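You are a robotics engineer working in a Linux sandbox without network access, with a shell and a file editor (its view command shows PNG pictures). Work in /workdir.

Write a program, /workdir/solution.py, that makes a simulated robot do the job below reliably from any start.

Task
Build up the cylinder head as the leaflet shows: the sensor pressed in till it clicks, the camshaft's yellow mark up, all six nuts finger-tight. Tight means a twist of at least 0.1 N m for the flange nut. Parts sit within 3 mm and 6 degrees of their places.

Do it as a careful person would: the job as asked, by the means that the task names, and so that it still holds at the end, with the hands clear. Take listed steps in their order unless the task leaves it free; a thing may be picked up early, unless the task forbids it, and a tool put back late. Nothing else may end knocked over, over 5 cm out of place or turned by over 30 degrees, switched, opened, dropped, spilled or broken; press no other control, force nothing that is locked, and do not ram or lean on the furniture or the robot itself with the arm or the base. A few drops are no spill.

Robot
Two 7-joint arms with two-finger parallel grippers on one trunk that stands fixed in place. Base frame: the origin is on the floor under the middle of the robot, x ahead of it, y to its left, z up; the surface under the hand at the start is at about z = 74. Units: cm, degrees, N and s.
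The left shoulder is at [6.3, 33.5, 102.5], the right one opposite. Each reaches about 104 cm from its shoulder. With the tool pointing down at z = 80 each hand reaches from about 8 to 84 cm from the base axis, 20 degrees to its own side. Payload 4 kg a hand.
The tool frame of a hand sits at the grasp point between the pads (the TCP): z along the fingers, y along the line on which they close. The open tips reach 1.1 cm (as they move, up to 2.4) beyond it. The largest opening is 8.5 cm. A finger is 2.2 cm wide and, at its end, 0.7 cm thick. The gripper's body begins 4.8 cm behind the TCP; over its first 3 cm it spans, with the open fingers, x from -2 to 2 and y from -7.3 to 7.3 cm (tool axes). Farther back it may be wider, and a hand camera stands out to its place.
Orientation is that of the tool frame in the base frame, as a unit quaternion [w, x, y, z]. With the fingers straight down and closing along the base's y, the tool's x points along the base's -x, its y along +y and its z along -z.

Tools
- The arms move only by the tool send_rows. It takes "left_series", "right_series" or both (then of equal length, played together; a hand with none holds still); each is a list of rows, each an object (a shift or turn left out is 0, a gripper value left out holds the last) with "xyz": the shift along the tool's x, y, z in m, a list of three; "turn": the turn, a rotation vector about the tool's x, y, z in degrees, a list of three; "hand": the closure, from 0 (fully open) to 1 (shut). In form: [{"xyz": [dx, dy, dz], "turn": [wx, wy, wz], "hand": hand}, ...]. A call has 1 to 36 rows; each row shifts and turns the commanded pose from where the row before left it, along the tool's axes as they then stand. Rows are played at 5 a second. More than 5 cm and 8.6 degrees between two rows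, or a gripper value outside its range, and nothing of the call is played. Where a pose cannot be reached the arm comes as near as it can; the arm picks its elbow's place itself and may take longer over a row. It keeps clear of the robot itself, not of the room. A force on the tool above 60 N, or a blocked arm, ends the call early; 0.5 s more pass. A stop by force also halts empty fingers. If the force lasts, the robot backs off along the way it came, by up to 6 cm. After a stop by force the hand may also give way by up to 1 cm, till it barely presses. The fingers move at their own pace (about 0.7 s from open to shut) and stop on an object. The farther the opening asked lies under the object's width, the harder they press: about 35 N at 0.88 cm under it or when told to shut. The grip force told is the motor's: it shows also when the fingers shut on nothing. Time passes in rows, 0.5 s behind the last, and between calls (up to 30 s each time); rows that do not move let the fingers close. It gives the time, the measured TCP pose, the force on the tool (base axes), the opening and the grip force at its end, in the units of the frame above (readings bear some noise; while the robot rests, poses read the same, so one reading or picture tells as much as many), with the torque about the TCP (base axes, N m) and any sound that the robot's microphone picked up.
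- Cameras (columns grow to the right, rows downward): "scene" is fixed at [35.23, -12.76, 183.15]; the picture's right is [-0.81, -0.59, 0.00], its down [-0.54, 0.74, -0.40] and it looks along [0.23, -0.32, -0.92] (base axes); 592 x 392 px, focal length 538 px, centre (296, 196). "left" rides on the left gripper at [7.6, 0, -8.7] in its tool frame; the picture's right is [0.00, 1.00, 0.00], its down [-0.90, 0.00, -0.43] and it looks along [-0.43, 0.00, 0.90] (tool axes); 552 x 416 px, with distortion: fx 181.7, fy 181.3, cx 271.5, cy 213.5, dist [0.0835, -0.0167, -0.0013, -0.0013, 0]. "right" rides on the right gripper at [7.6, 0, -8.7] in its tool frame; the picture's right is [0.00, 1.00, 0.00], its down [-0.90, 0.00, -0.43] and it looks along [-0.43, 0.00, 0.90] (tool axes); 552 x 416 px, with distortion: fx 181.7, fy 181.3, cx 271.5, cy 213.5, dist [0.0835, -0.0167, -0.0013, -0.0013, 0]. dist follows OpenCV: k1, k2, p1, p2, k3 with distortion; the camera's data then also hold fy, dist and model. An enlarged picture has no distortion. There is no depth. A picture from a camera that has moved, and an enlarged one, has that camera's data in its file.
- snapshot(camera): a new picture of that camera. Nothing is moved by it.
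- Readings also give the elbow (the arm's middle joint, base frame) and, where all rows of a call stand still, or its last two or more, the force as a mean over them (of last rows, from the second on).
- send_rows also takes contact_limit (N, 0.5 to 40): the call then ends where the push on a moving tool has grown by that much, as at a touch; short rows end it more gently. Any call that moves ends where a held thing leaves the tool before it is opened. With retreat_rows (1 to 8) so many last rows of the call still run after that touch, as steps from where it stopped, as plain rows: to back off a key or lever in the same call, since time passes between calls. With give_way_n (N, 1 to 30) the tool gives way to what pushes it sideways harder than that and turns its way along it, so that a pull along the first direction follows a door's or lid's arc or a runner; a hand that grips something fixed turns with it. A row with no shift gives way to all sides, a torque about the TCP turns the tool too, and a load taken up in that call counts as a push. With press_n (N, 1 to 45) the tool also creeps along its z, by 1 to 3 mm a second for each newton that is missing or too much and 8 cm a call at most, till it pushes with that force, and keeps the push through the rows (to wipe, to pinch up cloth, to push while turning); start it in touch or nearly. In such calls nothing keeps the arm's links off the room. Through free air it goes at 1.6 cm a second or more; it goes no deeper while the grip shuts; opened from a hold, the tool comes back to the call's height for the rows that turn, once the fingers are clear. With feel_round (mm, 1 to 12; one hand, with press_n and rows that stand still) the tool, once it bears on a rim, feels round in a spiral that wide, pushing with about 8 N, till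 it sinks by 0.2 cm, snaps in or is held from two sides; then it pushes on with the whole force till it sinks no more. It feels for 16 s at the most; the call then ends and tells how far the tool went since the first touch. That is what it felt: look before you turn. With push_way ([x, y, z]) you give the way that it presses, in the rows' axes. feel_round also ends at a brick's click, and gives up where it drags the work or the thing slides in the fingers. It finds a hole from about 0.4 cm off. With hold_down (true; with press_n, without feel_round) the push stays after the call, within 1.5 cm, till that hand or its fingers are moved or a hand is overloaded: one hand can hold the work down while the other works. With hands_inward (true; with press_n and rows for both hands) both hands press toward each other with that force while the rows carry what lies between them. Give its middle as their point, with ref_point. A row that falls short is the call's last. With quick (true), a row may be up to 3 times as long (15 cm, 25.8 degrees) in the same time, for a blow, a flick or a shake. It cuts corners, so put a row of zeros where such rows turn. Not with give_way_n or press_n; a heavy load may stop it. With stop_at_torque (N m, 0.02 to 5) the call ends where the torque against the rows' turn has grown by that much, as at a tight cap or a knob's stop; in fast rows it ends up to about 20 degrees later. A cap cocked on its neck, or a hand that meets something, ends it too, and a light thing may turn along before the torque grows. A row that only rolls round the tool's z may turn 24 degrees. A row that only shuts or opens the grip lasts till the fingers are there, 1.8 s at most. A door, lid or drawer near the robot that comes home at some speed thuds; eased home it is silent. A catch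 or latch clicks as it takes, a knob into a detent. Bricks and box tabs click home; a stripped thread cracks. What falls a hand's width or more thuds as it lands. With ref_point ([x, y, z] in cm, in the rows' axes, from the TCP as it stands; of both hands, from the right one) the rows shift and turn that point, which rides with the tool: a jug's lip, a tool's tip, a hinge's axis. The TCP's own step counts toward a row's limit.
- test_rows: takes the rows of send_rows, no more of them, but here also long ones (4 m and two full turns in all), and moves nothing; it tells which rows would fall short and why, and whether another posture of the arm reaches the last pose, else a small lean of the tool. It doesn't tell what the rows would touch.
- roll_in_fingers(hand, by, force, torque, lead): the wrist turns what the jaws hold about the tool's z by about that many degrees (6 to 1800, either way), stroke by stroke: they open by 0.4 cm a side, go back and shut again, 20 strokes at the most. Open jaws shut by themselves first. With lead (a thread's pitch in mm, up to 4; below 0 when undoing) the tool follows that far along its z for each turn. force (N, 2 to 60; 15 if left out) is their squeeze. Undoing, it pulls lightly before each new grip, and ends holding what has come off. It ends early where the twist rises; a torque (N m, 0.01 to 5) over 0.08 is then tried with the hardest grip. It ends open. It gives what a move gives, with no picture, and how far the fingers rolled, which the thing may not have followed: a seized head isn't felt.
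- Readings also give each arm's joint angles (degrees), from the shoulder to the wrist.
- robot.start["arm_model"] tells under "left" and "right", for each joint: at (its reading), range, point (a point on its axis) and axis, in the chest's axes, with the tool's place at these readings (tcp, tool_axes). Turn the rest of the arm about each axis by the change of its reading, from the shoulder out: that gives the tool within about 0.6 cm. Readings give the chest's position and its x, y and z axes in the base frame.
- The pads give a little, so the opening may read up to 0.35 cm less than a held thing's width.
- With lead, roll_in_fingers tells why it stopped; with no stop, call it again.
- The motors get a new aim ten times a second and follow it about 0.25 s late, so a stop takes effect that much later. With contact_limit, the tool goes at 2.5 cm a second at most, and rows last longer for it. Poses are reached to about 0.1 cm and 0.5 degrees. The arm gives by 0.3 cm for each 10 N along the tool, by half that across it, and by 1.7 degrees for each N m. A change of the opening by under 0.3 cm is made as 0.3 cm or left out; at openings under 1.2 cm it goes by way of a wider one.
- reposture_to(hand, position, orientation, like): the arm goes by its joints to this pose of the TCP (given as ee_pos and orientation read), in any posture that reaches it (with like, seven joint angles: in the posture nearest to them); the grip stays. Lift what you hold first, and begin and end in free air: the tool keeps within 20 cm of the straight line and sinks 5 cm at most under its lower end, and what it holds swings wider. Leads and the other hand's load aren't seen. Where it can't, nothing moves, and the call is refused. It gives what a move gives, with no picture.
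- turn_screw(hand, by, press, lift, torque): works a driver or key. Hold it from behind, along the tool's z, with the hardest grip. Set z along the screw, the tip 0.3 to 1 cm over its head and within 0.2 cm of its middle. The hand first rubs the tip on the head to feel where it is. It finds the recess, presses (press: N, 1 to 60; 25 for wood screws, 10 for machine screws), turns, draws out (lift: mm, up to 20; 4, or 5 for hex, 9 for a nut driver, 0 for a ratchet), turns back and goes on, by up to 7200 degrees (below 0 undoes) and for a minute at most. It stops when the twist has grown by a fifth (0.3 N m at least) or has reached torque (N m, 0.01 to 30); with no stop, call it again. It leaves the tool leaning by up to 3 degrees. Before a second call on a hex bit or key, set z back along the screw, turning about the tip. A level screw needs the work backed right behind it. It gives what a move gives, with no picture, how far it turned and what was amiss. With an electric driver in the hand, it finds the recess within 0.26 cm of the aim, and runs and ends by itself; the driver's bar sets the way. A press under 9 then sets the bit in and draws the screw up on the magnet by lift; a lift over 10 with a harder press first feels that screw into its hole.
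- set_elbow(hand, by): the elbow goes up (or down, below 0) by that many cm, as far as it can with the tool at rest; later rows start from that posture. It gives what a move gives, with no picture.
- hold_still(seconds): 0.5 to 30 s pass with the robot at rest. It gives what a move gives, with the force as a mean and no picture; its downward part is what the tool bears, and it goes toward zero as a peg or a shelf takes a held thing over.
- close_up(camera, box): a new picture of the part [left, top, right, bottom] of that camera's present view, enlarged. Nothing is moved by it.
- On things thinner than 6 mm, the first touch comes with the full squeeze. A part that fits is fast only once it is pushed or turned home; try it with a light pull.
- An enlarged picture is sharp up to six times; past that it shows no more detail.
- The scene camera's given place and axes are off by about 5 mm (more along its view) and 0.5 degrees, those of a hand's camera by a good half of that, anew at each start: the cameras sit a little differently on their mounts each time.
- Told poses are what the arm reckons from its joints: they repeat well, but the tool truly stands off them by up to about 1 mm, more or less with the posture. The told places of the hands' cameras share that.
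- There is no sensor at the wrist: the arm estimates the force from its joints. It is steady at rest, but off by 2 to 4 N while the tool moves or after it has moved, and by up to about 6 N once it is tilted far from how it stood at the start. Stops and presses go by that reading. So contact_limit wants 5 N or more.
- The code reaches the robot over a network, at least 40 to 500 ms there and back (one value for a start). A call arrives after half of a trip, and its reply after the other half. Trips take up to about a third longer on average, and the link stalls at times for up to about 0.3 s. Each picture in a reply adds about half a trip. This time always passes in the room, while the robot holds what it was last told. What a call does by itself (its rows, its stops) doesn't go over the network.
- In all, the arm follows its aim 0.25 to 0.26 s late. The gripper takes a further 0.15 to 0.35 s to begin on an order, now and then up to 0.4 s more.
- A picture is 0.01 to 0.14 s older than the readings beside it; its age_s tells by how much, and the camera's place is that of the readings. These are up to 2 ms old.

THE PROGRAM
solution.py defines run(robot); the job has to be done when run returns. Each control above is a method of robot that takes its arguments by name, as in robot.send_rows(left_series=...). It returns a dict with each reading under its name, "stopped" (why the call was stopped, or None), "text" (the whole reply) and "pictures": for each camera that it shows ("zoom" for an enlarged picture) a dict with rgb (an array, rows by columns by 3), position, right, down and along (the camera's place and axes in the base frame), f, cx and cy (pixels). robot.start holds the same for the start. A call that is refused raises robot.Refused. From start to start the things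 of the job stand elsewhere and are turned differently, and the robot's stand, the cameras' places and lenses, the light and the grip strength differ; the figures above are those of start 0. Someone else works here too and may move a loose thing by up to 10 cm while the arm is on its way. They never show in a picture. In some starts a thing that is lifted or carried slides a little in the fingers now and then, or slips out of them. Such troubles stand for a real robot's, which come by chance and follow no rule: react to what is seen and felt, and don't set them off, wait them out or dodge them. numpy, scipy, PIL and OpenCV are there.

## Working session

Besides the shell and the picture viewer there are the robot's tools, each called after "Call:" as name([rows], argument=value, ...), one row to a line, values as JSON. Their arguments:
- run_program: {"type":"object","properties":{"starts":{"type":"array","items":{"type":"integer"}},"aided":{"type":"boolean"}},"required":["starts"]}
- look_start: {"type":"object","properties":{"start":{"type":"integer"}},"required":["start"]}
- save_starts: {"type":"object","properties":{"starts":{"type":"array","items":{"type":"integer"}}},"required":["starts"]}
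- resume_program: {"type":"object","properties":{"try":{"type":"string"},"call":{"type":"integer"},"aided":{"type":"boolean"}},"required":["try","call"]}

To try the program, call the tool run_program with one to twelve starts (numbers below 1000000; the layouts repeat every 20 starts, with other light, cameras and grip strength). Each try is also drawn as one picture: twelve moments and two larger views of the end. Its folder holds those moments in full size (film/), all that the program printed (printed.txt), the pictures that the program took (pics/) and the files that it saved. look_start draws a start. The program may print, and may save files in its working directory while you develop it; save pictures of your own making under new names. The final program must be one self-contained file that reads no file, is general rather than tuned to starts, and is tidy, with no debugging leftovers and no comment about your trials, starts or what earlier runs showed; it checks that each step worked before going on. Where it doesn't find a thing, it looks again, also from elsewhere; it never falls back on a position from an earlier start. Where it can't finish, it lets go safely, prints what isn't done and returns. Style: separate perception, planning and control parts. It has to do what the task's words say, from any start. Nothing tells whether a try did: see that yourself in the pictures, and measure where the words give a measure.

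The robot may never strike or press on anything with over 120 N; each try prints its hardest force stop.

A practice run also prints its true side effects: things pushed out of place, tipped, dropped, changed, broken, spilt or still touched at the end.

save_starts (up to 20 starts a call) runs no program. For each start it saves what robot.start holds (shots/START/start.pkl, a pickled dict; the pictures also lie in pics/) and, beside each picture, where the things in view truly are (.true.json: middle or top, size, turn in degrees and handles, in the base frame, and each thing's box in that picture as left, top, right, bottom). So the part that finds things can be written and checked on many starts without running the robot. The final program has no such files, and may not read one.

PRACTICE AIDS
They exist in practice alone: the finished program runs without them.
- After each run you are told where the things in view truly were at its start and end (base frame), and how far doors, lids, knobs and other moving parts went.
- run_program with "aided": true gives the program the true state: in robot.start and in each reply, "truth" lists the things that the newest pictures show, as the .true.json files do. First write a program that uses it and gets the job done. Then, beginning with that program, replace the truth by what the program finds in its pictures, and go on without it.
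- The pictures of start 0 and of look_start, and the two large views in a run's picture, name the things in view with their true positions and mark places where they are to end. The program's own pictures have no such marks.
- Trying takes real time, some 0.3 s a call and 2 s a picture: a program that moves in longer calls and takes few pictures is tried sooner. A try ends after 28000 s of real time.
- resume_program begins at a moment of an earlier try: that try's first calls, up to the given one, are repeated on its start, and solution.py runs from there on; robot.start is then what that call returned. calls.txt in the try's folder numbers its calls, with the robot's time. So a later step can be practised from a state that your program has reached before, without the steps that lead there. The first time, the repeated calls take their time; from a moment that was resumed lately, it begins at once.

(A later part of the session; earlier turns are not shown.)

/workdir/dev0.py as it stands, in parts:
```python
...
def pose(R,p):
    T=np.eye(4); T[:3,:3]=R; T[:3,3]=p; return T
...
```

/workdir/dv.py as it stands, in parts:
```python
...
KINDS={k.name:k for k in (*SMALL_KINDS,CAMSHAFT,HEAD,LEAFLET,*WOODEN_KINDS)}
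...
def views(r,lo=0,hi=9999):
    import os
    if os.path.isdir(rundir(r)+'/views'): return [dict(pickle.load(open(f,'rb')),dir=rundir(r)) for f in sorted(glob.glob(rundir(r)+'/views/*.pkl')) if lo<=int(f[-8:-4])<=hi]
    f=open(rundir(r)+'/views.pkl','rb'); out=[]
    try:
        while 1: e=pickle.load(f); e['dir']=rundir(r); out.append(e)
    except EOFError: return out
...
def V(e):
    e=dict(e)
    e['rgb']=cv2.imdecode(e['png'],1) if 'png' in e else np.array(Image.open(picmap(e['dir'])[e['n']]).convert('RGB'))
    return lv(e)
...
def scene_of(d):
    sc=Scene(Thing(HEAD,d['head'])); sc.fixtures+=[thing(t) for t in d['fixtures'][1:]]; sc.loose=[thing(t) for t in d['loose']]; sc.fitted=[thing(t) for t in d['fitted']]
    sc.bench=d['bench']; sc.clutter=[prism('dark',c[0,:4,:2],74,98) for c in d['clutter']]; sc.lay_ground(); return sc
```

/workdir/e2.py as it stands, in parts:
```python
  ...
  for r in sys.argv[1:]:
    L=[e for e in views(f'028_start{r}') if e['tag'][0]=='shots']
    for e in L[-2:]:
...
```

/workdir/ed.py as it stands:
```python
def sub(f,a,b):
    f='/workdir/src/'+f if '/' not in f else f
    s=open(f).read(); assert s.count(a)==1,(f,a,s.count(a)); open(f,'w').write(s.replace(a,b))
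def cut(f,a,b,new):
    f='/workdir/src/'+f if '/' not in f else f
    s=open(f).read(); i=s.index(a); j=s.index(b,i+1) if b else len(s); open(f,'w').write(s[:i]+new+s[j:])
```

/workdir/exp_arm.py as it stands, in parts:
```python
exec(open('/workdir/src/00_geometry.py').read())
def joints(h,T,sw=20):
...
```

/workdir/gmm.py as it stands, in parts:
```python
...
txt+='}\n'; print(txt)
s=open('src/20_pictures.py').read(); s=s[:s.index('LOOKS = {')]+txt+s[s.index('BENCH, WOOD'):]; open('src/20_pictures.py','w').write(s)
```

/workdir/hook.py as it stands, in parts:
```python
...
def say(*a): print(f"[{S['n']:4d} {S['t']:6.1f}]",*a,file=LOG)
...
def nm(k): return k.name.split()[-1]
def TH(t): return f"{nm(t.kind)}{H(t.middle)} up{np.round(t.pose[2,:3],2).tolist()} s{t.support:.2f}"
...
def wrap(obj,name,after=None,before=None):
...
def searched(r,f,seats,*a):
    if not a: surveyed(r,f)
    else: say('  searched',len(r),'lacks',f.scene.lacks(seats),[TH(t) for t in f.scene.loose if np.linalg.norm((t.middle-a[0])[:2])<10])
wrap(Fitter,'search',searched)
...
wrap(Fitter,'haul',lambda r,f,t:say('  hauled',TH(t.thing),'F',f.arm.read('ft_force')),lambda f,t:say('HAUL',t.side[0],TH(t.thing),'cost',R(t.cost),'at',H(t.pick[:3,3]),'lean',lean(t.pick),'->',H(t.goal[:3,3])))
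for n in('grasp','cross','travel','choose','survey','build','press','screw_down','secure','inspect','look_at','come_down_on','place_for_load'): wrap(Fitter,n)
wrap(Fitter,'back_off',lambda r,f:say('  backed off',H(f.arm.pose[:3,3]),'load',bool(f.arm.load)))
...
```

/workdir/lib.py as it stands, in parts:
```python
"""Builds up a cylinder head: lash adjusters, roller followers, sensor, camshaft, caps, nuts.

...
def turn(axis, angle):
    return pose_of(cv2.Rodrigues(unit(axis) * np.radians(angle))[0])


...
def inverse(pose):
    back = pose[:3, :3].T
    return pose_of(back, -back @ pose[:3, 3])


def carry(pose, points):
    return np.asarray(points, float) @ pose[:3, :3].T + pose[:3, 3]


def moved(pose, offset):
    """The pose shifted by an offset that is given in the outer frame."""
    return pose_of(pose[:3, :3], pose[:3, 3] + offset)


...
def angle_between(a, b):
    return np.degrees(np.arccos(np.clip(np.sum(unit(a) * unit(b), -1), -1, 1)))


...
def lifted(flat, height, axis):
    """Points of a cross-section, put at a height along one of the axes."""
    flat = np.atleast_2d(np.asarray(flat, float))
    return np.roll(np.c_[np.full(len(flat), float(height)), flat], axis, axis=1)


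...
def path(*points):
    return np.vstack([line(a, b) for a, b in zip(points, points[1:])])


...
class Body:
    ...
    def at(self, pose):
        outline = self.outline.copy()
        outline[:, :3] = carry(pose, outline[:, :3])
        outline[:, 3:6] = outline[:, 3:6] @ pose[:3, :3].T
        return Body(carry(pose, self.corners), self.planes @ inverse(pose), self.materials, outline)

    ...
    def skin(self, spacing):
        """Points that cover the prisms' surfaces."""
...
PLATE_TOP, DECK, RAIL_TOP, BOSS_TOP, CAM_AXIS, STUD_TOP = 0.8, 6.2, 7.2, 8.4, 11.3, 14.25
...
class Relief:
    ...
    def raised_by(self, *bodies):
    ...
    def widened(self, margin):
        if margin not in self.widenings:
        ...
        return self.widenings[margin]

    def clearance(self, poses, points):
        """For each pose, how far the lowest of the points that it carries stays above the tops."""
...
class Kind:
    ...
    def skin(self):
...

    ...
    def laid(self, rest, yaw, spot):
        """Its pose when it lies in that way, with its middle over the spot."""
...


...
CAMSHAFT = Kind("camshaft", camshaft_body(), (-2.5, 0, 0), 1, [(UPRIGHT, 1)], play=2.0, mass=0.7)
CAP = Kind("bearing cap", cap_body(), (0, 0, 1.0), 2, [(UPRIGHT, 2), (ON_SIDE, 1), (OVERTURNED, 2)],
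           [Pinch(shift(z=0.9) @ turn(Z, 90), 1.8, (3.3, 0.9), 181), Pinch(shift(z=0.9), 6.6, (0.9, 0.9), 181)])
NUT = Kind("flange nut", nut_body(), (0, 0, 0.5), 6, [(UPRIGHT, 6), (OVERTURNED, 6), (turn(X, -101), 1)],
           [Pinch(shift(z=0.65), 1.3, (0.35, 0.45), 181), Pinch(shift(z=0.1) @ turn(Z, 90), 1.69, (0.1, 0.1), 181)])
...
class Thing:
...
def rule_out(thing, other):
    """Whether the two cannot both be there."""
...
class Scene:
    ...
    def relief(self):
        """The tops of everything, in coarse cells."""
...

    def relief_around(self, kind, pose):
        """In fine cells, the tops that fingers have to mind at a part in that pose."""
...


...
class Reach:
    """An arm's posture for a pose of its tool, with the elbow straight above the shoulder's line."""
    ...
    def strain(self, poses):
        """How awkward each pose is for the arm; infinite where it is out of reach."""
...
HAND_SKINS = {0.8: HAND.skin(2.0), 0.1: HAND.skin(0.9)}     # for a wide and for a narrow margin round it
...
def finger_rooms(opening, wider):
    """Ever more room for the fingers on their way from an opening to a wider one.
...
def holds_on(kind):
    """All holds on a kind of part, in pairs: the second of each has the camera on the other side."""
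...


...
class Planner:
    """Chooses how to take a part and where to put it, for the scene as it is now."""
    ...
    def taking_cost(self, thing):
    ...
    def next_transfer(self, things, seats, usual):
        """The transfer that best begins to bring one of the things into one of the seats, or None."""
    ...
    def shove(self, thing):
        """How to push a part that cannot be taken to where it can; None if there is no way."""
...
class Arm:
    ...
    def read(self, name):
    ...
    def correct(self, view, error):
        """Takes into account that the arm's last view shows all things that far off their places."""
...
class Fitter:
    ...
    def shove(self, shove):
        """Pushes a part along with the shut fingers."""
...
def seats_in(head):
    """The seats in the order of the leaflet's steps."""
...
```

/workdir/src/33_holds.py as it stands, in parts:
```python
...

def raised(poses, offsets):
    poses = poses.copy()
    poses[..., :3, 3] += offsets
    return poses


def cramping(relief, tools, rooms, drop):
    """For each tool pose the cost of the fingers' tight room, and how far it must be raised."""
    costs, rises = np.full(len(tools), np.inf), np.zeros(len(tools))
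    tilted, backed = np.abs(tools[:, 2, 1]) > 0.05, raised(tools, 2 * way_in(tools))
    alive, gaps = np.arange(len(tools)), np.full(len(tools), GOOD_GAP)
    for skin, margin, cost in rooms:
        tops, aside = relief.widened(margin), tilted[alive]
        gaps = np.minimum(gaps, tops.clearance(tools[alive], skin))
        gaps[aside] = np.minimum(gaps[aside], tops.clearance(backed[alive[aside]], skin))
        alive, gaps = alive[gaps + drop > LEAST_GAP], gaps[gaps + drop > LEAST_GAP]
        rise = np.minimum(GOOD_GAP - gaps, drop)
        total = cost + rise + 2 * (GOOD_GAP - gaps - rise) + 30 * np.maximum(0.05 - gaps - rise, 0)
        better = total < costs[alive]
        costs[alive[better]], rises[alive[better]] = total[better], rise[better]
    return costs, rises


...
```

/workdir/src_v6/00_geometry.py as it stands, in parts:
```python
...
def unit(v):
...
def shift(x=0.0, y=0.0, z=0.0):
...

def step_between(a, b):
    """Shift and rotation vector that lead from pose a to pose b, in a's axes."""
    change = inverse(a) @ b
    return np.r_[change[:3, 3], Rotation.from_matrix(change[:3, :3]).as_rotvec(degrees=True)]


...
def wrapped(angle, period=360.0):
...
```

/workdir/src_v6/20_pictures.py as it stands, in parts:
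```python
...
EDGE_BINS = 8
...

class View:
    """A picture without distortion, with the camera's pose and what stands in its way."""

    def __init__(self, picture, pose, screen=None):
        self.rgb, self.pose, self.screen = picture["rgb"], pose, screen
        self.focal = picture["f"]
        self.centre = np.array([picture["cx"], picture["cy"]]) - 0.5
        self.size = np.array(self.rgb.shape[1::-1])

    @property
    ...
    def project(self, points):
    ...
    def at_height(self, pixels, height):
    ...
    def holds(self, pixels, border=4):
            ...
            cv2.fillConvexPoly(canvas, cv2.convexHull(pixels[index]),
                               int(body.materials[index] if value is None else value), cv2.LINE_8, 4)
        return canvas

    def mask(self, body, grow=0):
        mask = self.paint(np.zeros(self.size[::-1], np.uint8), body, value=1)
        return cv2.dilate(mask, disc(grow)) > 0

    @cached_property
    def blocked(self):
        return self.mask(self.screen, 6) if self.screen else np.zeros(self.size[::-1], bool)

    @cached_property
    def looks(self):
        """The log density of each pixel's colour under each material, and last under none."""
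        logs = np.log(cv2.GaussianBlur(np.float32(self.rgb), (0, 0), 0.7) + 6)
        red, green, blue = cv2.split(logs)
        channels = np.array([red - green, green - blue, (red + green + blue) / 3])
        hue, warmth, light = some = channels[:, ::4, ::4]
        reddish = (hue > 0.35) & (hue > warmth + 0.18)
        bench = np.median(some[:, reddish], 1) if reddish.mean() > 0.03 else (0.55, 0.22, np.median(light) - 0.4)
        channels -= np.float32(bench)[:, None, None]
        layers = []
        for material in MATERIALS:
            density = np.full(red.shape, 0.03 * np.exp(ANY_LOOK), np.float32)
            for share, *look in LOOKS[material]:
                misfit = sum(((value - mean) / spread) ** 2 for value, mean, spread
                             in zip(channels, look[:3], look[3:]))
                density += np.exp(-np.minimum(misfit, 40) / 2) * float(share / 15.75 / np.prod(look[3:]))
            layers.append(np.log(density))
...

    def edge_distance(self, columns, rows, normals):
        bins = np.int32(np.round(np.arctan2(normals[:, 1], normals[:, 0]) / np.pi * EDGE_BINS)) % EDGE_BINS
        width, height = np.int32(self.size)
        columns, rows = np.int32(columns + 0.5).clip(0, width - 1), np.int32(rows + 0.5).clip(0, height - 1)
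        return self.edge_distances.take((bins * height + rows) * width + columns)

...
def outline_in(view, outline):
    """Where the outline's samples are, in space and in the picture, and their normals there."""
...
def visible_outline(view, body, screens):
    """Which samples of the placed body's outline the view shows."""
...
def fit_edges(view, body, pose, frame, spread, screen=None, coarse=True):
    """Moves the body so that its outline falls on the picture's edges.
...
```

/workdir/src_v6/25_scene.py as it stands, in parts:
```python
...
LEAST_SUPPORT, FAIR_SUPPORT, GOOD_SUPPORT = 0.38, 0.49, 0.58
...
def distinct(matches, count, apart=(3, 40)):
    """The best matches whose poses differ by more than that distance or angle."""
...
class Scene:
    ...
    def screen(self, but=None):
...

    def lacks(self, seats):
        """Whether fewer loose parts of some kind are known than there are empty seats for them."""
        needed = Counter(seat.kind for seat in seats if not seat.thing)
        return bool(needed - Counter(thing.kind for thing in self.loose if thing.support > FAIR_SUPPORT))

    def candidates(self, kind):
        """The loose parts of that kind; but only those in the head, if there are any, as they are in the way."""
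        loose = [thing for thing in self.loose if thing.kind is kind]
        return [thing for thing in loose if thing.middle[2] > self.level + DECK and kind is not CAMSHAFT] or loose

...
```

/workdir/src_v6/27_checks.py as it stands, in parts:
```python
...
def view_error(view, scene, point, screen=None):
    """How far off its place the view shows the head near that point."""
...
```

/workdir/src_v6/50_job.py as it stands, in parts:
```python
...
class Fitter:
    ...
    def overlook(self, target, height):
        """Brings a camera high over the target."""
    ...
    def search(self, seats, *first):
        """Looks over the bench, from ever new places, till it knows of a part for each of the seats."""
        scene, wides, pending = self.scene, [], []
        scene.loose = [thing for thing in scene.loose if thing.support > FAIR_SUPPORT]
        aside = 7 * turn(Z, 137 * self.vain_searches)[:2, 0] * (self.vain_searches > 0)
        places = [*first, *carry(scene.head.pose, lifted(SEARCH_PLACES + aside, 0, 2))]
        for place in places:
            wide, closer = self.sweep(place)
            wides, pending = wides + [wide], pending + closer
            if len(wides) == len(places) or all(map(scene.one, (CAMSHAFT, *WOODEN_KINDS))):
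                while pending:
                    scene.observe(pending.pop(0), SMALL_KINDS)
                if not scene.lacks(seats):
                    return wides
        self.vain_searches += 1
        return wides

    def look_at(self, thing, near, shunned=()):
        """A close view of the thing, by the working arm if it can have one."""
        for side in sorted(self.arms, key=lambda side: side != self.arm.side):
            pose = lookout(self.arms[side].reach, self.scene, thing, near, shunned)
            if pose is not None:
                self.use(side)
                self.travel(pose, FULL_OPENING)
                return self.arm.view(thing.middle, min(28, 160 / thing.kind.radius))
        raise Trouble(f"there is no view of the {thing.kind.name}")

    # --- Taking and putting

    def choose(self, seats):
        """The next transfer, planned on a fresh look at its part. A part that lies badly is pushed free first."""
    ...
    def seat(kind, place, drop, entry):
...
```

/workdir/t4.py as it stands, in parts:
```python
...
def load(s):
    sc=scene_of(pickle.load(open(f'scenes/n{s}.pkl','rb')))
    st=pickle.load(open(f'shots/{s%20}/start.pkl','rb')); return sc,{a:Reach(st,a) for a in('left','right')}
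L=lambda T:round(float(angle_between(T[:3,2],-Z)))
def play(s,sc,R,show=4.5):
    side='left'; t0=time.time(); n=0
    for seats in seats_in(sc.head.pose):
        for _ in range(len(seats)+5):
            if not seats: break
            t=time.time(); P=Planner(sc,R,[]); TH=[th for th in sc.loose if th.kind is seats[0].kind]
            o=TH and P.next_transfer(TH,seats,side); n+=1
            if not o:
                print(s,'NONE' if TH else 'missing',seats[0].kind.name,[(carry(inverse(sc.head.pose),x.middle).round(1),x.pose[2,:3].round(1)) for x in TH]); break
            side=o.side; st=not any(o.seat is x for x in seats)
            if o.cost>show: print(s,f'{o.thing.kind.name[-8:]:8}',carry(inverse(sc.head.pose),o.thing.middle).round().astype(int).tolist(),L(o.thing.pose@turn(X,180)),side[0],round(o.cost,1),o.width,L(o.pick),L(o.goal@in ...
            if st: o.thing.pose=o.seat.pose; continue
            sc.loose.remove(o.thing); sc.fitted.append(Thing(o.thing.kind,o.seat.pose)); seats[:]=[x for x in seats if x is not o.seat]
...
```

```bash
cd /workdir; export OMP_NUM_THREADS=1 OPENBLAS_NUM_THREADS=1; cat t4.py | head -20; cat > e3.py <<'E'
from dv import *
res={**pickle.load(open('v/in10.pkl','rb')),**pickle.load(open('v/in16.pkl','rb'))}
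A,F,C,N='lash adjuster','roller follower','bearing cap','flange nut'
good=[('10',137,F),('10',137,N),('10',139,A),('11',137,A),('11',137,F),('11',139,N),('14',118,A),('14',118,N),('14',120,F),('14',120,C),('16',150,N),('16',152,A),('3',129,A),('8',127,F),('8',129,N)]
for r,n,k in good[int(sys.argv[1])::2]:
    e=views(f'028_start{r}',n,n)[0]; sc=scene_of(e['scene']); kind=KINDS[k]; st=pickle.load(open(e['dir']+'/start.pkl','rb'))
    steps=seats_in(sc.head.pose); i=[s[0].kind for s in steps].index(kind)
    t=Thing(kind,res[r,n,k]); sc.fitted=[Thing(s.kind,s.pose) for step in steps[:i] for s in step]
    sc.fitted=[f for f in sc.fitted if not rule_out(f,t)]
    t.pose=moved(t.pose,-Z*sc.footing.clearance([t.pose],kind.skin)[0])
    sc.loose=[t]; P=Planner(sc,{s:Reach(st,s) for s in('left','right')},[]); t0=time.time()
    c=P.taking_cost(t); tr=P.next_transfer([t],steps[i],'right'); sh=None if tr else P.shove(t)
    print(r,n,k,carry(inverse(sc.head.pose),t.middle).round(2),t.pose[2,:3].round(2),'take',round(float(c),1),'transfer',tr and (round(float(tr.cost),1),tr.width,round(float(angle_between(tr.pick[:3,2],-Z)))),'shove',sh and (sc.head.pose[:3,:3].T@sh.push).round(1),round(time.time()-t0))
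E
(python e3.py 0 > v/o1.txt 2>&1 &  python e3.py 1 > v/o2.txt 2>&1; wait); cat v/o1.txt v/o2.txt | cut -c1-170 | head -40
```

```text
from dv import *
from tr import truth
np.set_printoptions(suppress=True,precision=2,linewidth=200)
def load(s):
    sc=scene_of(pickle.load(open(f'scenes/n{s}.pkl','rb')))
    st=pickle.load(open(f'shots/{s%20}/start.pkl','rb')); return sc,{a:Reach(st,a) for a in('left','right')}
L=lambda T:round(float(angle_between(T[:3,2],-Z)))
def play(s,sc,R,show=4.5):
    side='left'; t0=time.time(); n=0
    for seats in seats_in(sc.head.pose):
        for _ in range(len(seats)+5):
            if not seats: break
            t=time.time(); P=Planner(sc,R,[]); TH=[th for th in sc.loose if th.kind is seats[0].kind]
            o=TH and P.next_transfer(TH,seats,side); n+=1
            if not o:
                print(s,'NONE' if TH else 'missing',seats[0].kind.name,[(carry(inverse(sc.head.pose),x.middle).round(1),x.pose[2,:3].round(1)) for x in TH]); break
            side=o.side; st=not any(o.seat is x for x in seats)
            if o.cost>show: print(s,f'{o.thing.kind.name[-8:]:8}',carry(inverse(sc.head.pose),o.thing.middle).round().astype(int).tolist(),L(o.thing.pose@turn(X,180)),side[0],round(o.cost,1),o.width,L(o.pick),L(o.goal@inverse(o.thing.pose)@o.pick),f'{time.time()-t:.0f}s','stop' if st else '')
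            if st: o.thing.pose=o.seat.pose; continue
            sc.loose.remove(o.thing); sc.fitted.append(Thing(o.thing.kind,o.seat.pose)); seats[:]=[x for x in seats if x is not o.seat]
10 137 roller follower [-4.41 -2.07  7.92] [-1.    0.05  0.02] take 2.9 transfer (12.4, np.float64(5.9), 3) shove None 14
10 139 lash adjuster [ 8.05 -3.76  7.55] [-0.85 -0.04  0.52] take inf transfer None shove None 1
11 137 roller follower [-1.26 -4.21  7.18] [ 1.   -0.09  0.01] take 3.2 transfer (9.1, np.float64(5.9), 45) shove None 14
14 118 lash adjuster [-3.6  -0.06  6.93] [-1.   -0.05  0.08] take inf transfer None shove None 0
14 120 roller follower [ 5.64 -2.28  7.94] [ 0.01 -0.09  1.  ] take 1.7 transfer (5.3, np.float64(1.4), 40) shove None 0
16 150 flange nut [-3.86 -0.19  7.06] [ 0.   -1.    0.03] take inf transfer None shove None 1
3 129 lash adjuster [ 7.24 -4.33  6.83] [-1.   -0.   -0.03] take inf transfer None shove None 1
8 129 flange nut [ 2.99 -4.31  6.96] [ 0.02 -0.98 -0.22] take inf transfer None shove None 1
10 137 flange nut [-0.69  4.26  6.91] [ 0.18 -0.02 -0.98] take inf transfer None shove None 1
11 137 lash adjuster [-4.37 -0.04  6.84] [-1.   -0.01  0.03] take inf transfer None shove None 0
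11 139 flange nut [ 5.92 -4.45  6.96] [-0.05 -0.98 -0.21] take inf transfer None shove None 0
14 118 flange nut [-1.9  -4.38  7.01] [ 0.   -1.   -0.09] take inf transfer None shove None 1
14 120 bearing cap [ 2.74 -2.99  8.15] [-1.   -0.01 -0.07] take inf transfer None shove None 1
16 152 lash adjuster [6.43 0.34 6.8 ] [-1. -0.  0.] take inf transfer None shove None 0
8 127 roller follower [-5.25  0.95  8.14] [-0.    0.48  0.88] take 1.4 transfer (5.1, np.float64(1.4), 21) shove None 4
```

```bash
cd /workdir; export OMP_NUM_THREADS=1 OPENBLAS_NUM_THREADS=1; cat > e4.py <<'E'
from dv import *
res={**pickle.load(open('v/in10.pkl','rb')),**pickle.load(open('v/in16.pkl','rb'))}
A,F,C,N='lash adjuster','roller follower','bearing cap','flange nut'
good=[('10',137,N),('10',139,A),('11',137,A),('11',139,N),('14',118,A),('14',118,N),('14',120,C),('16',150,N),('16',152,A),('3',129,A),('8',129,N)]
for r,n,k in good:
    e=views(f'028_start{r}',n,n)[0]; sc=scene_of(e['scene']); kind=KINDS[k]; st=pickle.load(open(e['dir']+'/start.pkl','rb'))
    steps=seats_in(sc.head.pose); i=[s[0].kind for s in steps].index(kind)
    t=Thing(kind,res[r,n,k]); sc.fitted=[Thing(s.kind,s.pose) for step in steps[:i] for s in step]
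    sc.fitted=[f for f in sc.fitted if not rule_out(f,t)]
    t.pose=moved(t.pose,-Z*sc.footing.clearance([t.pose],kind.skin)[0])
    sc.loose=[t]; P=Planner(sc,{s:Reach(st,s) for s in('left','right')},[]); H=holds_on(kind)
    likes=np.array([t.pose@turn(Z,a) for a in np.arange(0,360,360/kind.turns)]); tools=(likes[:,None]@H.tools).reshape(-1,4,4); W=np.tile(H.widths,len(likes))
    lean=np.degrees(np.arccos(np.clip(-tools[:,2,2],-1,1))); tilt=np.degrees(np.arcsin(np.minimum(np.abs(tools[:,2,1]),1)))
    ok=(lean<62)&(tilt<40); ok[ok]=np.isfinite(np.min([R.strain(tools[ok]) for R in P.reaches.values()],0))
    hand=ok.copy(); hand[ok]=P.relief.widened(.8).clearance(tools[ok],HAND_SKINS[.8])>.5
    near=sc.relief_around(kind,t.pose); print(r,n,k,carry(inverse(sc.head.pose),t.middle).round(2),t.pose[2,:3].round(2),ok.sum(),hand.sum())
    for w in np.unique(W):
        s=hand&(W==w)
        if not s.any(): continue
        R=finger_rooms(w,kind.play); g=np.minimum.accumulate([near.widened(m).clearance(tools[s],sk) for sk,m,_ in R[:3]],0)
        b=g[2].argmax(); print('    w',w,s.sum(),'best gaps',g.max(1).round(2),'lean',lean[s][b].round(),(sc.head.pose[:3,:3].T@tools[s][b][:3,2]).round(2))
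E
python e4.py 2>&1 | cut -c1-150 | head -50
```

```text
10 137 flange nut [-0.69  4.26  6.91] [ 0.18 -0.02 -0.98] 1403 357
    w 1.7 357 best gaps [-0.25 -0.25 -0.25] lean 17.0 [ 0.22 -0.19 -0.96]
10 139 lash adjuster [ 8.05 -3.76  7.55] [-0.85 -0.04  0.52] 5059 2372
    w 0.9 86 best gaps [-2.65 -2.67 -2.67] lean 22.0 [ 0.37 -0.01 -0.93]
    w 1.2 1878 best gaps [ 0.27 -0.12 -0.25] lean 52.0 [ 0.4   0.68 -0.61]
    w 3.5 408 best gaps [-0.89 -0.89 -0.89] lean 32.0 [-0.09  0.52 -0.85]
11 137 lash adjuster [-4.37 -0.04  6.84] [-1.   -0.01  0.03] 3617 740
    w 0.9 31 best gaps [-3.58 -4.26 -4.26] lean 24.0 [ 0.3   0.26 -0.92]
    w 1.2 491 best gaps [-0.97 -1.02 -1.02] lean 23.0 [ 0.07  0.38 -0.92]
    w 3.5 218 best gaps [-0.85 -1.19 -2.32] lean 29.0 [ 0.24  0.43 -0.87]
11 139 flange nut [ 5.92 -4.45  6.96] [-0.05 -0.98 -0.21] 582 204
    w 1.3 74 best gaps [-0.79 -0.85 -0.85] lean 27.0 [-0.05  0.45 -0.89]
    w 1.7 130 best gaps [-2.35 -2.54 -2.54] lean 13.0 [ 0.22  0.   -0.98]
14 118 lash adjuster [-3.6  -0.06  6.93] [-1.   -0.05  0.08] 3881 1086
    w 0.9 4 best gaps [-4.65 -6.12 -6.12] lean 23.0 [ 0.23  0.32 -0.92]
    w 1.2 667 best gaps [-1.07 -1.07 -1.07] lean 20.0 [-0.03  0.34 -0.94]
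    w 3.5 415 best gaps [-3.11 -3.58 -3.64] lean 28.0 [ 0.11  0.45 -0.89]
14 118 flange nut [-1.9  -4.38  7.01] [ 0.   -1.   -0.09] 626 235
    w 1.7 235 best gaps [-0.33 -0.33 -0.33] lean 2.0 [ 0.02  0.03 -1.  ]
14 120 bearing cap [ 2.74 -2.99  8.15] [-1.   -0.01 -0.07] 1120 405
    w 6.6 405 best gaps [-3.4  -3.52 -3.52] lean 34.0 [-0.56  0.06 -0.83]
16 150 flange nut [-3.86 -0.19  7.06] [ 0.   -1.    0.03] 457 108
    w 1.3 17 best gaps [-5.96 -6.17 -6.17] lean 51.0 [-0.29 -0.72 -0.63]
    w 1.7 91 best gaps [-5.54 -5.88 -5.88] lean 6.0 [ 0.01 -0.1  -0.99]
16 152 lash adjuster [6.43 0.34 6.8 ] [-1. -0.  0.] 3907 636
    w 0.9 10 best gaps [-3.16 -3.43 -3.43] lean 8.0 [ 0.11 -0.07 -0.99]
    w 1.2 566 best gaps [-1.05 -1.27 -1.27] lean 23.0 [ 0.29  0.27 -0.92]
    w 3.5 60 best gaps [-1.24 -1.58 -3.09] lean 0.0 [-0. -0. -1.]
3 129 lash adjuster [ 7.24 -4.33  6.83] [-1.   -0.   -0.03] 4113 1822
    w 0.9 97 best gaps [-0.75 -0.75 -0.75] lean 6.0 [-0.1   0.01 -0.99]
    w 1.2 1361 best gaps [-0.72 -0.72 -0.72] lean 9.0 [ 0.16  0.   -0.99]
    w 3.5 364 best gaps [ 0.27 -0.38 -0.38] lean 2.0 [ 0.03  0.   -1.  ]
8 129 flange nut [ 2.99 -4.31  6.96] [ 0.02 -0.98 -0.22] 380 194
    w 1.3 74 best gaps [-0.34 -0.96 -0.96] lean 28.0 [ 0.45  0.14 -0.88]
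    w 1.7 120 best gaps [-1.7  -1.81 -1.81] lean 43.0 [-0.31  0.6  -0.73]
```

```bash
cd /workdir; export OMP_NUM_THREADS=1 OPENBLAS_NUM_THREADS=1
cat > /tmp/p.py <<'E'
import sys; sys.path.insert(0,'/workdir')
from ed import *
cut('20_pictures.py','''    @cached_property
    def edge_distances(self):''','    def edge_distance(self','''    @cached_property
    def edge_distances(self):
        return distances_to_edges(*self.slopes)

    def without(self, body, scale):
        """The view without the edges that lie along the body's outline."""
        _, pixels, normals = outline_in(self, body.outline[visible_outline(self, body, ())])
        dashes = pixels[:, None] + scale * np.c_[[-0.25, 0.25]] * normals[:, None, ::-1] * [1, -1]
        kept = cv2.polylines(np.ones(self.size[::-1], np.uint8), np.int32(dashes + 0.5), False, 0, int(0.16 * scale))
        view, (dx, dy, least) = copy(self), self.slopes
        view.edge_distances = distances_to_edges(dx * kept, dy * kept, least)
        return view

''')
sub('20_pictures.py','''class View:
''','''def distances_to_edges(dx, dy, least):
    """For each direction of an edge, how far the nearest such edge is from each pixel."""
    edges = cv2.Canny(np.int16(dx * 1000), np.int16(dy * 1000), 800 * least, 1300 * least, L2gradient=True) > 0
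    rows, columns = np.nonzero(edges)
    bins = np.arctan2(dy[edges], dx[edges]) / np.pi * EDGE_BINS
    elsewhere = np.ones((EDGE_BINS, *edges.shape), np.uint8)
    elsewhere[:, rows, columns] = np.abs(wrapped(bins - np.arange(EDGE_BINS)[:, None], EDGE_BINS)) > 1.15
    return np.array([cv2.distanceTransform(layer, cv2.DIST_L2, 3) for layer in elsewhere])


class View:
''')
s=open('/workdir/src/27_checks.py').read()
s+='''

def fallen_in(view, scene, kind):
    """The part of that kind that best explains those edges in the head which nothing known explains."""
    spots = carry(scene.head.pose, np.mgrid[-12:12.1:0.25, -5.5:5.6:0.25, 7:8].reshape(3, -1).T)
    centre, known = view.at_height(view.size / 2, spots[0, 2]), scene.screen()
    scale, tops = view.scale(centre), scene.ground.raised_by(*(thing.body for thing in scene.fitted)).widened(-0.15)
    view, matches, things = view.without(known, scale), [], []
    for (rest, like), pitch in product(kind.rests, (0, -25, 25)):
        across = (Y, X)[np.ptp(carry(rest, kind.skin), axis=0)[:2].argmax()]
        for yaw in range(0, 360 // like, 12):
            pose = kind.laid(turn(across, pitch) @ rest, yaw, centre)
            body = kind.body.at(pose)
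            outline = body.outline[visible_outline(view, body, ())]
            points, _, normals = outline_in(view, outline[::1 + len(outline) // 70])
            poses = raised(np.tile(pose, (len(spots), 1, 1)), spots - centre)
            poses[:, 2, 3] -= tops.clearance(poses, kind.skin[::2])
            pixels = view.project(points + poses[:, None, :3, 3] - pose[:3, 3])
            near = 1 / (1 + (view.edge_distance(pixels[..., 0], pixels[..., 1], normals) / scale / 0.1) ** 2)
            merits = (np.mean(near * view.holds(pixels), 1) - 0.2) * len(outline) ** 0.5
            matches.append((merits.max(), poses[merits.argmax()]))
    for _, pose in distinct(matches, 10, (0.6, 20)):
        for size in (1.0, 0.5):
            frame = shift(*carry(pose, kind.middle))
            fit = fit_edges(view, kind.body, pose, frame, size * np.array([0.15, 0.15, 0.3, 10, 10, 6]), known)
            pose, sight = fit.pose, unit(frame[:3, 3] - view.eye)
        gap = np.clip(tops.clearance([pose], kind.skin)[0], -0.25, 0.25)
        things.append(Thing(kind, moved(pose, -gap * sight / sight[2]), fit.support, fit.samples, sight))
    return max(things, key=lambda thing: thing.evidence)
'''
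open('/workdir/src/27_checks.py','w').write(s)
cut('33_holds.py','def raised(poses','def cramping','')
sub('00_geometry.py','def step_between','''def raised(poses, offsets):
    """Several poses, each shifted by its offset."""
    poses = poses.copy()
    poses[..., :3, 3] += offsets
    return poses


def step_between''')
cut('25_scene.py','    def lacks(self','    def candidates','''    def lacks(self, seats):
        """The kinds of which fewer loose parts are known than there are empty seats for them."""
        needed = Counter(seat.kind for seat in seats if not seat.thing)
        return set(needed - Counter(thing.kind for thing in self.loose if thing.support > FAIR_SUPPORT))

''')
sub('50_job.py','''        self.vain_searches += 1
        return wides
''','''        self.vain_searches += 1
        self.search_head(scene.lacks(seats) - {CAMSHAFT}, aside / 2)
        return wides

    def search_head(self, kinds, aside):
        """Looks into the head for parts of these kinds that have fallen into it."""
        scene, views = self.scene, []
        for place in carry(scene.head.pose, lifted([(x, 0) for x in (-7, 0, 7) if kinds] + aside, RAIL_TOP, 2)):
            self.overlook(place, 22)
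            views.append(self.arm.view(place, 30))
            self.arm.correct(views[-1], view_error(views[-1], scene, place))
        for kind in kinds:
            thing = max((fallen_in(view, scene, kind) for view in views), key=lambda thing: thing.evidence)
            if thing.support > GOOD_SUPPORT and thing.evidence > 25:
                scene.loose.append(thing)
''')
sub('50_job.py','''        self.search_head(scene.lacks(seats) - {CAMSHAFT}, aside / 2)
''','''        if kinds := scene.lacks(seats) - {CAMSHAFT}:
            self.search_head(kinds, aside / 2)
''')
sub('50_job.py',"[(x, 0) for x in (-7, 0, 7) if kinds] + aside","np.outer((-7, 0, 7), (1, 0)) + aside")
sub('./hook.py',"f.scene.lacks(seats),[TH","[nm(k) for k in f.scene.lacks(seats)],[TH")
sub('./hook.py',"for n in('grasp'","wrap(lib,'fallen_in',lambda r,v,sc,k:say('  INHEAD',TH(r),r.samples))\nfor n in('grasp'")
E
python /tmp/p.py; ./build.sh; cat > e5.py <<'E'
from dv import *
cv2.setNumThreads(1)
A,F,C,N='lash adjuster','roller follower','bearing cap','flange nut'
good=[('10',137,F),('10',137,N),('10',139,A),('11',137,A),('11',137,F),('14',120,F),('14',120,C),('3',63,F),('3',65,F),('3',33,F),('3',35,A),('8',127,F),('8',129,N),('8',43,N)]
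for r,n,k in good[int(sys.argv[1])::2]:
    e=views(f'028_start{r}',n,n)[0]; sc=scene_of(e['scene']); sc.loose=[]; v=V(e)
    err=view_error(v,sc,v.at_height(v.size/2,81)); v.pose=moved(v.pose,-err); v.screen=v.screen.at(shift(*-err)); t0=time.time()
    t=fallen_in(v,sc,KINDS[k]); print(r,n,k,carry(inverse(sc.head.pose),t.middle).round(2),t.pose[2,:3].round(2),round(t.support,2),round(t.evidence),round(time.time()-t0))
E
(python e5.py 0 > v/o1.txt 2>&1 &  python e5.py 1 > v/o2.txt 2>&1; wait); cat v/o1.txt v/o2.txt | cut -c1-170 | head -40
```

```text
10 137 roller follower [-4.41 -2.11  7.98] [-1.    0.09  0.03] 0.78 76 8
10 139 lash adjuster [ 8.04 -3.74  7.55] [-0.77 -0.37  0.52] 0.64 43 2
11 137 roller follower [-1.31 -4.16  7.17] [ 1.   -0.09  0.01] 0.78 46 8
14 120 bearing cap [ 2.77 -2.94  8.13] [-1.    0.05 -0.07] 0.77 70 4
3 65 roller follower [2.35 0.09 7.69] [ 0.97 -0.21  0.08] 0.68 54 8
3 35 lash adjuster [ 3.31 -5.59  7.64] [-0.97 -0.    0.23] 0.39 5 2
8 129 flange nut [ 3.   -4.31  6.96] [ 0.02 -0.98 -0.22] 0.8 52 2
10 137 flange nut [-0.71  4.36  6.9 ] [ 0.08 -0.13 -0.99] 0.81 32 2
11 137 lash adjuster [-4.37 -0.04  6.85] [-1.   -0.01  0.03] 0.82 60 2
14 120 roller follower [ 5.64 -2.3   7.93] [ 0.   -0.07  1.  ] 0.74 98 8
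3 63 roller follower [-7.2  -1.53 13.2 ] [-0.95  0.31 -0.07] 0.43 15 8
3 33 roller follower [-8.04 -2.3  15.43] [-0.79  0.61  0.07] 0.44 17 8
8 127 roller follower [-5.26  0.95  8.15] [-0.    0.49  0.87] 0.82 127 8
8 43 flange nut [1.67 2.72 7.25] [-0.42 -0.89 -0.17] 0.0 0 2
```

```bash
cd /workdir; cp -r src src_v7; cat stub.py; cmp stub.py solution.py && echo same; python -c "import hook" ; rm -rf views log.txt; df -h /workdir | tail -1; free -m | head -2
```

```text
import sys; sys.path.insert(0,'/workdir'); import hook
def run(robot): hook.main(robot)
same
/dev/vda        252G  3.7G   78G   5% /
               total        used        free      shared  buff/cache   available
Mem:            3984         402        3463          13         347        3582
```

Call:
run_program(starts=[104,118,100,107,111,119], aided=true)

```text
start 104: the program ran to its end; ended at 2022 s after 512 calls; force stops 0; side effects: none; picture: runs/029_start104/film.png
truly, at the start (base frame, cm): lash adjuster middle [50.4, 39.9, 75.8], turned -163.0 degrees; roller follower middle [64.3, 60.7, 74.9], turned -18.0 degrees; lash adjuster middle [53.0, 27.5, 75.8], turned 70.0 degrees; roller follower middle [59.5, 50.5, 75.8], turned 28.0 degrees; lash adjuster middle [53.5, 49.9, 75.8], turned 170.0 degrees; roller follower middle [54.4, 59.0, 74.9], turned -80.0 degrees; lash adjuster middle [55.6, 23.5, 75.8], turned 33.0 degrees; roller follower middle [53.5, 41.3, 74.7], turned 2.0 degrees; camshaft middle [65.0, 2.2, 76.7], turned -1.0 degrees; bearing cap middle [69.3, -12.6, 74.9], turned -77.0 degrees; bearing cap middle [64.3, -19.3, 74.9], turned 88.0 degrees; bearing cap middle [84.2, -14.2, 74.9], turned 67.0 degrees; flange nut middle [73.6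, -36.7, 74.6], turned 173.0 degrees; flange nut middle [81.7, -2.9, 74.6], turned -49.0 degrees; flange nut middle [59.5, -26.8, 74.6], turned -104.0 degrees; flange nut middle [52.8, 9.3, 74.6], turned 100.0 degrees
truly, at the end (base frame, cm): lash adjuster middle [63.8, 20.0, 80.8], turned 146.0 degrees; roller follower middle [65.9, 23.5, 83.1], turned -90.0 degrees; lash adjuster middle [63.8, 9.5, 80.8], turned 10.0 degrees; roller follower middle [65.9, 12.9, 83.1], turned -90.0 degrees; lash adjuster middle [63.8, 13.0, 80.8], turned 56.0 degrees; roller follower middle [65.9, 19.9, 83.1], turned -90.0 degrees; lash adjuster middle [63.8, 23.5, 80.8], turned -56.0 degrees; roller follower middle [66.0, 9.4, 83.1], turned -90.0 degrees; camshaft middle [66.0, 17.7, 85.3], turned -90.0 degrees; bearing cap middle [66.0, 16.5, 86.2], turned -90.0 degrees; bearing cap middle [66.0, 6.0, 86.2], turned 90.0 degrees; bearing cap middle [66.0, 26.9, 86.2], turned 90.0 degrees; flange nut middle [68.4, 6.0, 87.6], turned -159.0 degrees; flange nut middle [63.6, 27.0, 87.6], turned -42.0 degrees; flange nut middle [68.4, 27.0, 87.6], turned -65.0 degrees; flange nut middle [68.4, 16.5, 87.6], turned 164.0 degrees

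start 118: the program ran to its end; ended at 2284 s after 588 calls; force stops 0; side effects: none; picture: runs/029_start118/film.png
truly, at the start (base frame, cm): lash adjuster middle [73.3, 25.3, 75.8], turned 10.0 degrees; roller follower middle [75.8, 35.3, 74.9], turned -93.0 degrees; lash adjuster middle [54.2, 3.1, 75.8], turned -52.0 degrees; roller follower middle [51.7, 21.4, 74.9], turned -149.0 degrees; lash adjuster middle [87.9, 21.2, 75.8], turned -1.0 degrees; roller follower middle [55.5, 10.1, 74.9], turned -7.0 degrees; lash adjuster middle [58.9, 23.7, 76.7], turned 29.0 degrees; roller follower middle [54.1, 38.7, 74.9], turned -5.0 degrees; camshaft middle [82.8, -4.0, 76.2], turned 89.0 degrees; bearing cap middle [58.3, -55.1, 74.9], turned 61.0 degrees; bearing cap middle [74.8, -40.1, 74.9], turned -140.0 degrees; bearing cap middle [59.4, -34.3, 74.9], turned 55.0 degrees; flange nut middle [77.2, -18.2, 74.6], turned 13.0 degrees; flange nut middle [62.5, -41.3, 74.6], turned 65.0 degrees; flange nut middle [53.4, -42.6, 74.6], turned 114.0 degrees; flange nut middle [78.5, -32.9, 74.6], turned 124.0 degrees
truly, at the end (base frame, cm): lash adjuster middle [63.8, -10.5, 80.8], turned -11.0 degrees; roller follower middle [66.0, -7.0, 83.1], turned -90.0 degrees; lash adjuster middle [63.8, 0.0, 80.8], turned -10.0 degrees; roller follower middle [65.9, 3.5, 83.1], turned -90.0 degrees; lash adjuster middle [63.8, -7.0, 80.8], turned 34.0 degrees; roller follower middle [66.0, -10.5, 83.1], turned -90.0 degrees; lash adjuster middle [63.8, 3.5, 80.8], turned 78.0 degrees; roller follower middle [66.0, 0.0, 83.1], turned -89.0 degrees; camshaft middle [66.0, -2.3, 85.3], turned -90.0 degrees; bearing cap middle [66.0, -14.0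, 86.2], turned 90.0 degrees; bearing cap middle [66.0, -3.6, 86.2], turned -90.0 degrees; bearing cap middle [66.0, 7.0, 86.2], turned 90.0 degrees; flange nut middle [63.6, -3.5, 87.6], turned 87.0 degrees; flange nut middle [63.6, 7.0, 87.6], turned 147.0 degrees; flange nut middle [63.6, -14.0, 87.6], turned 124.0 degrees; flange nut middle [68.4, 7.0, 87.6], turned 140.0 degrees

start 100: the program ran to its end; ended at 1824 s after 483 calls; force stops 0; side effects: none; picture: runs/029_start100/film.png
truly, at the start (base frame, cm): lash adjuster middle [69.2, -46.9, 75.8], turned 1.0 degrees; roller follower middle [76.1, -49.1, 74.9], turned -150.0 degrees; lash adjuster middle [82.7, -29.5, 75.8], turned 74.0 degrees; roller follower middle [83.6, -45.7, 74.9], turned -69.0 degrees; lash adjuster middle [84.9, -20.6, 75.8], turned 0.0 degrees; roller follower middle [88.7, -16.6, 74.9], turned 130.0 degrees; lash adjuster middle [48.5, -33.1, 75.8], turned 163.0 degrees; roller follower middle [41.4, -43.7, 74.9], turned 115.0 degrees; camshaft middle [40.1, -63.4, 78.1], turned 139.0 degrees; bearing cap middle [58.0, -63.4, 74.9], turned 12.0 degrees; bearing cap middle [18.8, -60.7, 74.9], turned -61.0 degrees; bearing cap middle [31.4, -72.6, 74.9], turned 14.0 degrees; flange nut middle [37.9, -72.0, 74.6], turned 128.0 degrees; flange nut middle [28.4, -78.0, 74.6], turned -103.0 degrees; flange nut middle [48.3, -83.0, 74.6], turned -147.0 degrees; flange nut middle [31.6, -46.3, 74.6], turned -125.0 degrees
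truly, at the end (base frame, cm): roller follower middle [59.8, -40.6, 83.1], turned -135.0 degrees; lash adjuster middle [58.2, -39.1, 80.8], turned 121.0 degrees; roller follower middle [57.3, -43.1, 83.1], turned -134.0 degrees; lash adjuster middle [50.8, -46.5, 80.8], turned 31.0 degrees; roller follower middle [49.9, -50.5, 83.1], turned -135.0 degrees; lash adjuster middle [48.3, -49.0, 80.8], turned -170.0 degrees; roller follower middle [52.2, -48.1, 83.1], turned -135.0 degrees; camshaft middle [55.7, -44.7, 85.3], turned -135.0 degrees; bearing cap middle [62.2, -38.2, 86.2], turned 45.0 degrees; bearing cap middle [54.8, -45.6, 86.2], turned 45.0 degrees; bearing cap middle [47.3, -53.0, 86.2], turned 45.0 degrees; flange nut middle [56.5, -47.3, 87.6], turned 165.0 degrees; flange nut middle [49.1, -54.7, 87.6], turned -92.0 degrees; flange nut middle [60.5, -36.5, 87.6], turned -122.0 degrees; flange nut middle [63.9, -39.9, 87.6], turned -146.0 degrees; flange nut middle [45.7, -51.3, 87.6], turned -41.0 degrees

start 107: the program ran to its end; ended at 1820 s after 458 calls; force stops 0; side effects: none; picture: runs/029_start107/film.png
truly, at the start (base frame, cm): lash adjuster middle [46.4, 68.4, 75.8], turned -119.0 degrees; roller follower middle [40.7, 72.9, 74.9], turned 50.0 degrees; lash adjuster middle [30.6, 73.9, 75.8], turned 162.0 degrees; roller follower middle [40.3, 56.5, 75.7], turned -84.0 degrees; lash adjuster middle [51.8, 56.3, 75.8], turned -104.0 degrees; roller follower middle [29.5, 85.1, 74.9], turned -33.0 degrees; lash adjuster middle [50.6, 64.7, 75.8], turned 10.0 degrees; roller follower middle [12.5, 67.8, 74.9], turned -66.0 degrees; camshaft middle [43.7, 34.0, 76.2], turned 130.0 degrees; bearing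 cap middle [72.1, 22.6, 74.9], turned 145.0 degrees; bearing cap middle [62.2, 52.2, 74.9], turned -19.0 degrees; bearing cap middle [78.9, 9.4, 74.9], turned 31.0 degrees; flange nut middle [67.8, 43.3, 74.6], turned -147.0 degrees; flange nut middle [68.5, 7.2, 74.6], turned -154.0 degrees; flange nut middle [76.1, 42.9, 74.6], turned 53.0 degrees; flange nut middle [73.0, 40.9, 74.6], turned -73.0 degrees
truly, at the end (base frame, cm): lash adjuster middle [50.0, 40.2, 80.8], turned 174.0 degrees; roller follower middle [51.6, 41.6, 83.1], turned -45.0 degrees; lash adjuster middle [45.1, 45.1, 80.8], turned 56.0 degrees; roller follower middle [54.1, 39.2, 83.1], turned -45.0 degrees; lash adjuster middle [42.6, 47.6, 80.8], turned -168.0 degrees; roller follower middle [44.1, 49.1, 83.1], turned -45.0 degrees; lash adjuster middle [52.5, 37.7, 80.8], turned -79.0 degrees; roller follower middle [46.6, 46.7, 83.1], turned -44.0 degrees; camshaft middle [48.3, 45.1, 85.3], turned -45.0 degrees; bearing cap middle [49.1, 44.2, 86.2], turned 135.0 degrees; bearing cap middle [41.7, 51.6, 86.2], turned -45.0 degrees; bearing cap middle [56.6, 36.7, 86.2], turned 135.0 degrees; flange nut middle [54.9, 35.1, 87.6], turned 175.0 degrees; flange nut middle [50.8, 45.9, 87.6], turned -110.0 degrees; flange nut middle [58.3, 38.5, 87.6], turned 50.0 degrees; flange nut middle [40.0, 49.9, 87.6], turned -32.0 degrees

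start 111: the program ran to its end; ended at 2176 s after 535 calls; force stops 0; side effects: none; picture: runs/029_start111/film.png
truly, at the start (base frame, cm): lash adjuster middle [52.0, 1.0, 75.8], turned 178.0 degrees; roller follower middle [53.8, 15.8, 74.9], turned -10.0 degrees; lash adjuster middle [83.2, 3.4, 75.8], turned 116.0 degrees; roller follower middle [81.9, 18.2, 74.9], turned 89.0 degrees; lash adjuster middle [52.5, 21.6, 75.8], turned -48.0 degrees; roller follower middle [78.9, 44.2, 74.9], turned -128.0 degrees; lash adjuster middle [53.8, 6.8, 75.8], turned -153.0 degrees; roller follower middle [82.3, 9.7, 74.9], turned -126.0 degrees; camshaft middle [66.3, -21.0, 78.1], turned -179.0 degrees; bearing cap middle [74.0, -49.6, 74.9], turned 40.0 degrees; bearing cap middle [59.5, -48.2, 74.9], turned 74.0 degrees; bearing cap middle [56.7, -35.7, 74.9], turned 70.0 degrees; flange nut middle [50.4, -29.9, 74.6], turned 142.0 degrees; flange nut middle [76.9, -8.1, 74.6], turned 3.0 degrees; flange nut middle [76.3, -28.4, 74.6], turned -37.0 degrees; flange nut middle [86.7, -23.5, 74.6], turned -124.0 degrees
truly, at the end (base frame, cm): lash adjuster middle [63.8, -5.5, 80.8], turned -122.0 degrees; roller follower middle [66.0, -5.6, 83.1], turned -90.0 degrees; lash adjuster middle [63.8, 5.0, 80.8], turned 56.0 degrees; roller follower middle [66.0, 5.0, 83.1], turned -90.0 degrees; lash adjuster middle [63.8, -2.0, 80.8], turned -10.0 degrees; roller follower middle [65.9, 8.5, 83.1], turned -90.0 degrees; lash adjuster middle [63.8, 8.5, 80.8], turned -101.0 degrees; roller follower middle [65.9, -2.1, 83.1], turned -90.0 degrees; camshaft middle [66.0, 2.8, 85.3], turned -90.0 degrees; bearing cap middle [66.0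, 11.9, 86.2], turned 90.0 degrees; bearing cap middle [66.0, -9.0, 86.2], turned 89.0 degrees; bearing cap middle [66.0, 1.4, 86.2], turned 90.0 degrees; flange nut middle [63.6, 1.5, 87.6], turned 146.0 degrees; flange nut middle [63.6, 12.0, 87.6], turned -26.0 degrees; flange nut middle [68.4, 1.5, 87.6], turned -41.0 degrees; flange nut middle [68.4, 12.0, 87.6], turned -92.0 degrees

start 119: the program ran to its end; ended at 1919 s after 471 calls; force stops 0; side effects: none; picture: runs/029_start119/film.png
truly, at the start (base frame, cm): lash adjuster middle [80.5, 16.7, 75.8], turned 94.0 degrees; roller follower middle [67.4, 8.5, 75.5], turned 157.0 degrees; lash adjuster middle [55.7, 5.9, 75.8], turned -16.0 degrees; roller follower middle [83.3, -4.5, 74.9], turned -43.0 degrees; lash adjuster middle [72.0, 4.7, 76.6], turned -90.0 degrees; roller follower middle [77.6, 23.7, 74.9], turned 51.0 degrees; lash adjuster middle [59.9, 9.5, 74.6], turned 0.0 degrees; roller follower middle [58.3, 35.0, 74.9], turned 91.0 degrees; camshaft middle [70.1, -31.2, 78.1], turned -170.0 degrees; bearing cap middle [72.8, -53.4, 74.9], turned -75.0 degrees; bearing cap middle [80.4, -16.9, 74.9], turned 41.0 degrees; bearing cap middle [74.0, -43.7, 74.9], turned -163.0 degrees; flange nut middle [53.2, -18.5, 74.6], turned 108.0 degrees; flange nut middle [59.9, -45.4, 74.6], turned -80.0 degrees; flange nut middle [54.8, -41.9, 74.6], turned -33.0 degrees; flange nut middle [68.2, -58.8, 74.6], turned -21.0 degrees
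truly, at the end (base frame, cm): lash adjuster middle [63.8, -15.6, 80.8], turned 12.0 degrees; roller follower middle [65.9, -12.0, 83.1], turned -90.0 degrees; lash adjuster middle [63.8, -5.0, 80.8], turned -15.0 degrees; roller follower middle [65.9, -15.5, 83.1], turned -90.0 degrees; lash adjuster middle [63.8, -1.5, 80.8], turned 49.0 degrees; roller follower middle [65.9, -5.1, 83.1], turned -90.0 degrees; lash adjuster middle [63.8, -12.0, 80.8], turned -79.0 degrees; roller follower middle [65.9, -1.6, 83.1], turned -90.0 degrees; camshaft middle [66.0, -7.3, 85.3], turned -90.0 degrees; bearing cap middle [66.0, -19.0, 86.2], turned -90.0 degrees; bearing cap middle [66.0, 1.9, 86.2], turned 90.0 degrees; bearing cap middle [66.0, -8.5, 86.2], turned -90.0 degrees; flange nut middle [63.6, -8.5, 87.6], turned 89.0 degrees; flange nut middle [68.4, -19.0, 87.6], turned -55.0 degrees; flange nut middle [68.4, 2.0, 87.6], turned 20.0 degrees; flange nut middle [63.6, -19.0, 87.6], turned 13.0 degrees
```

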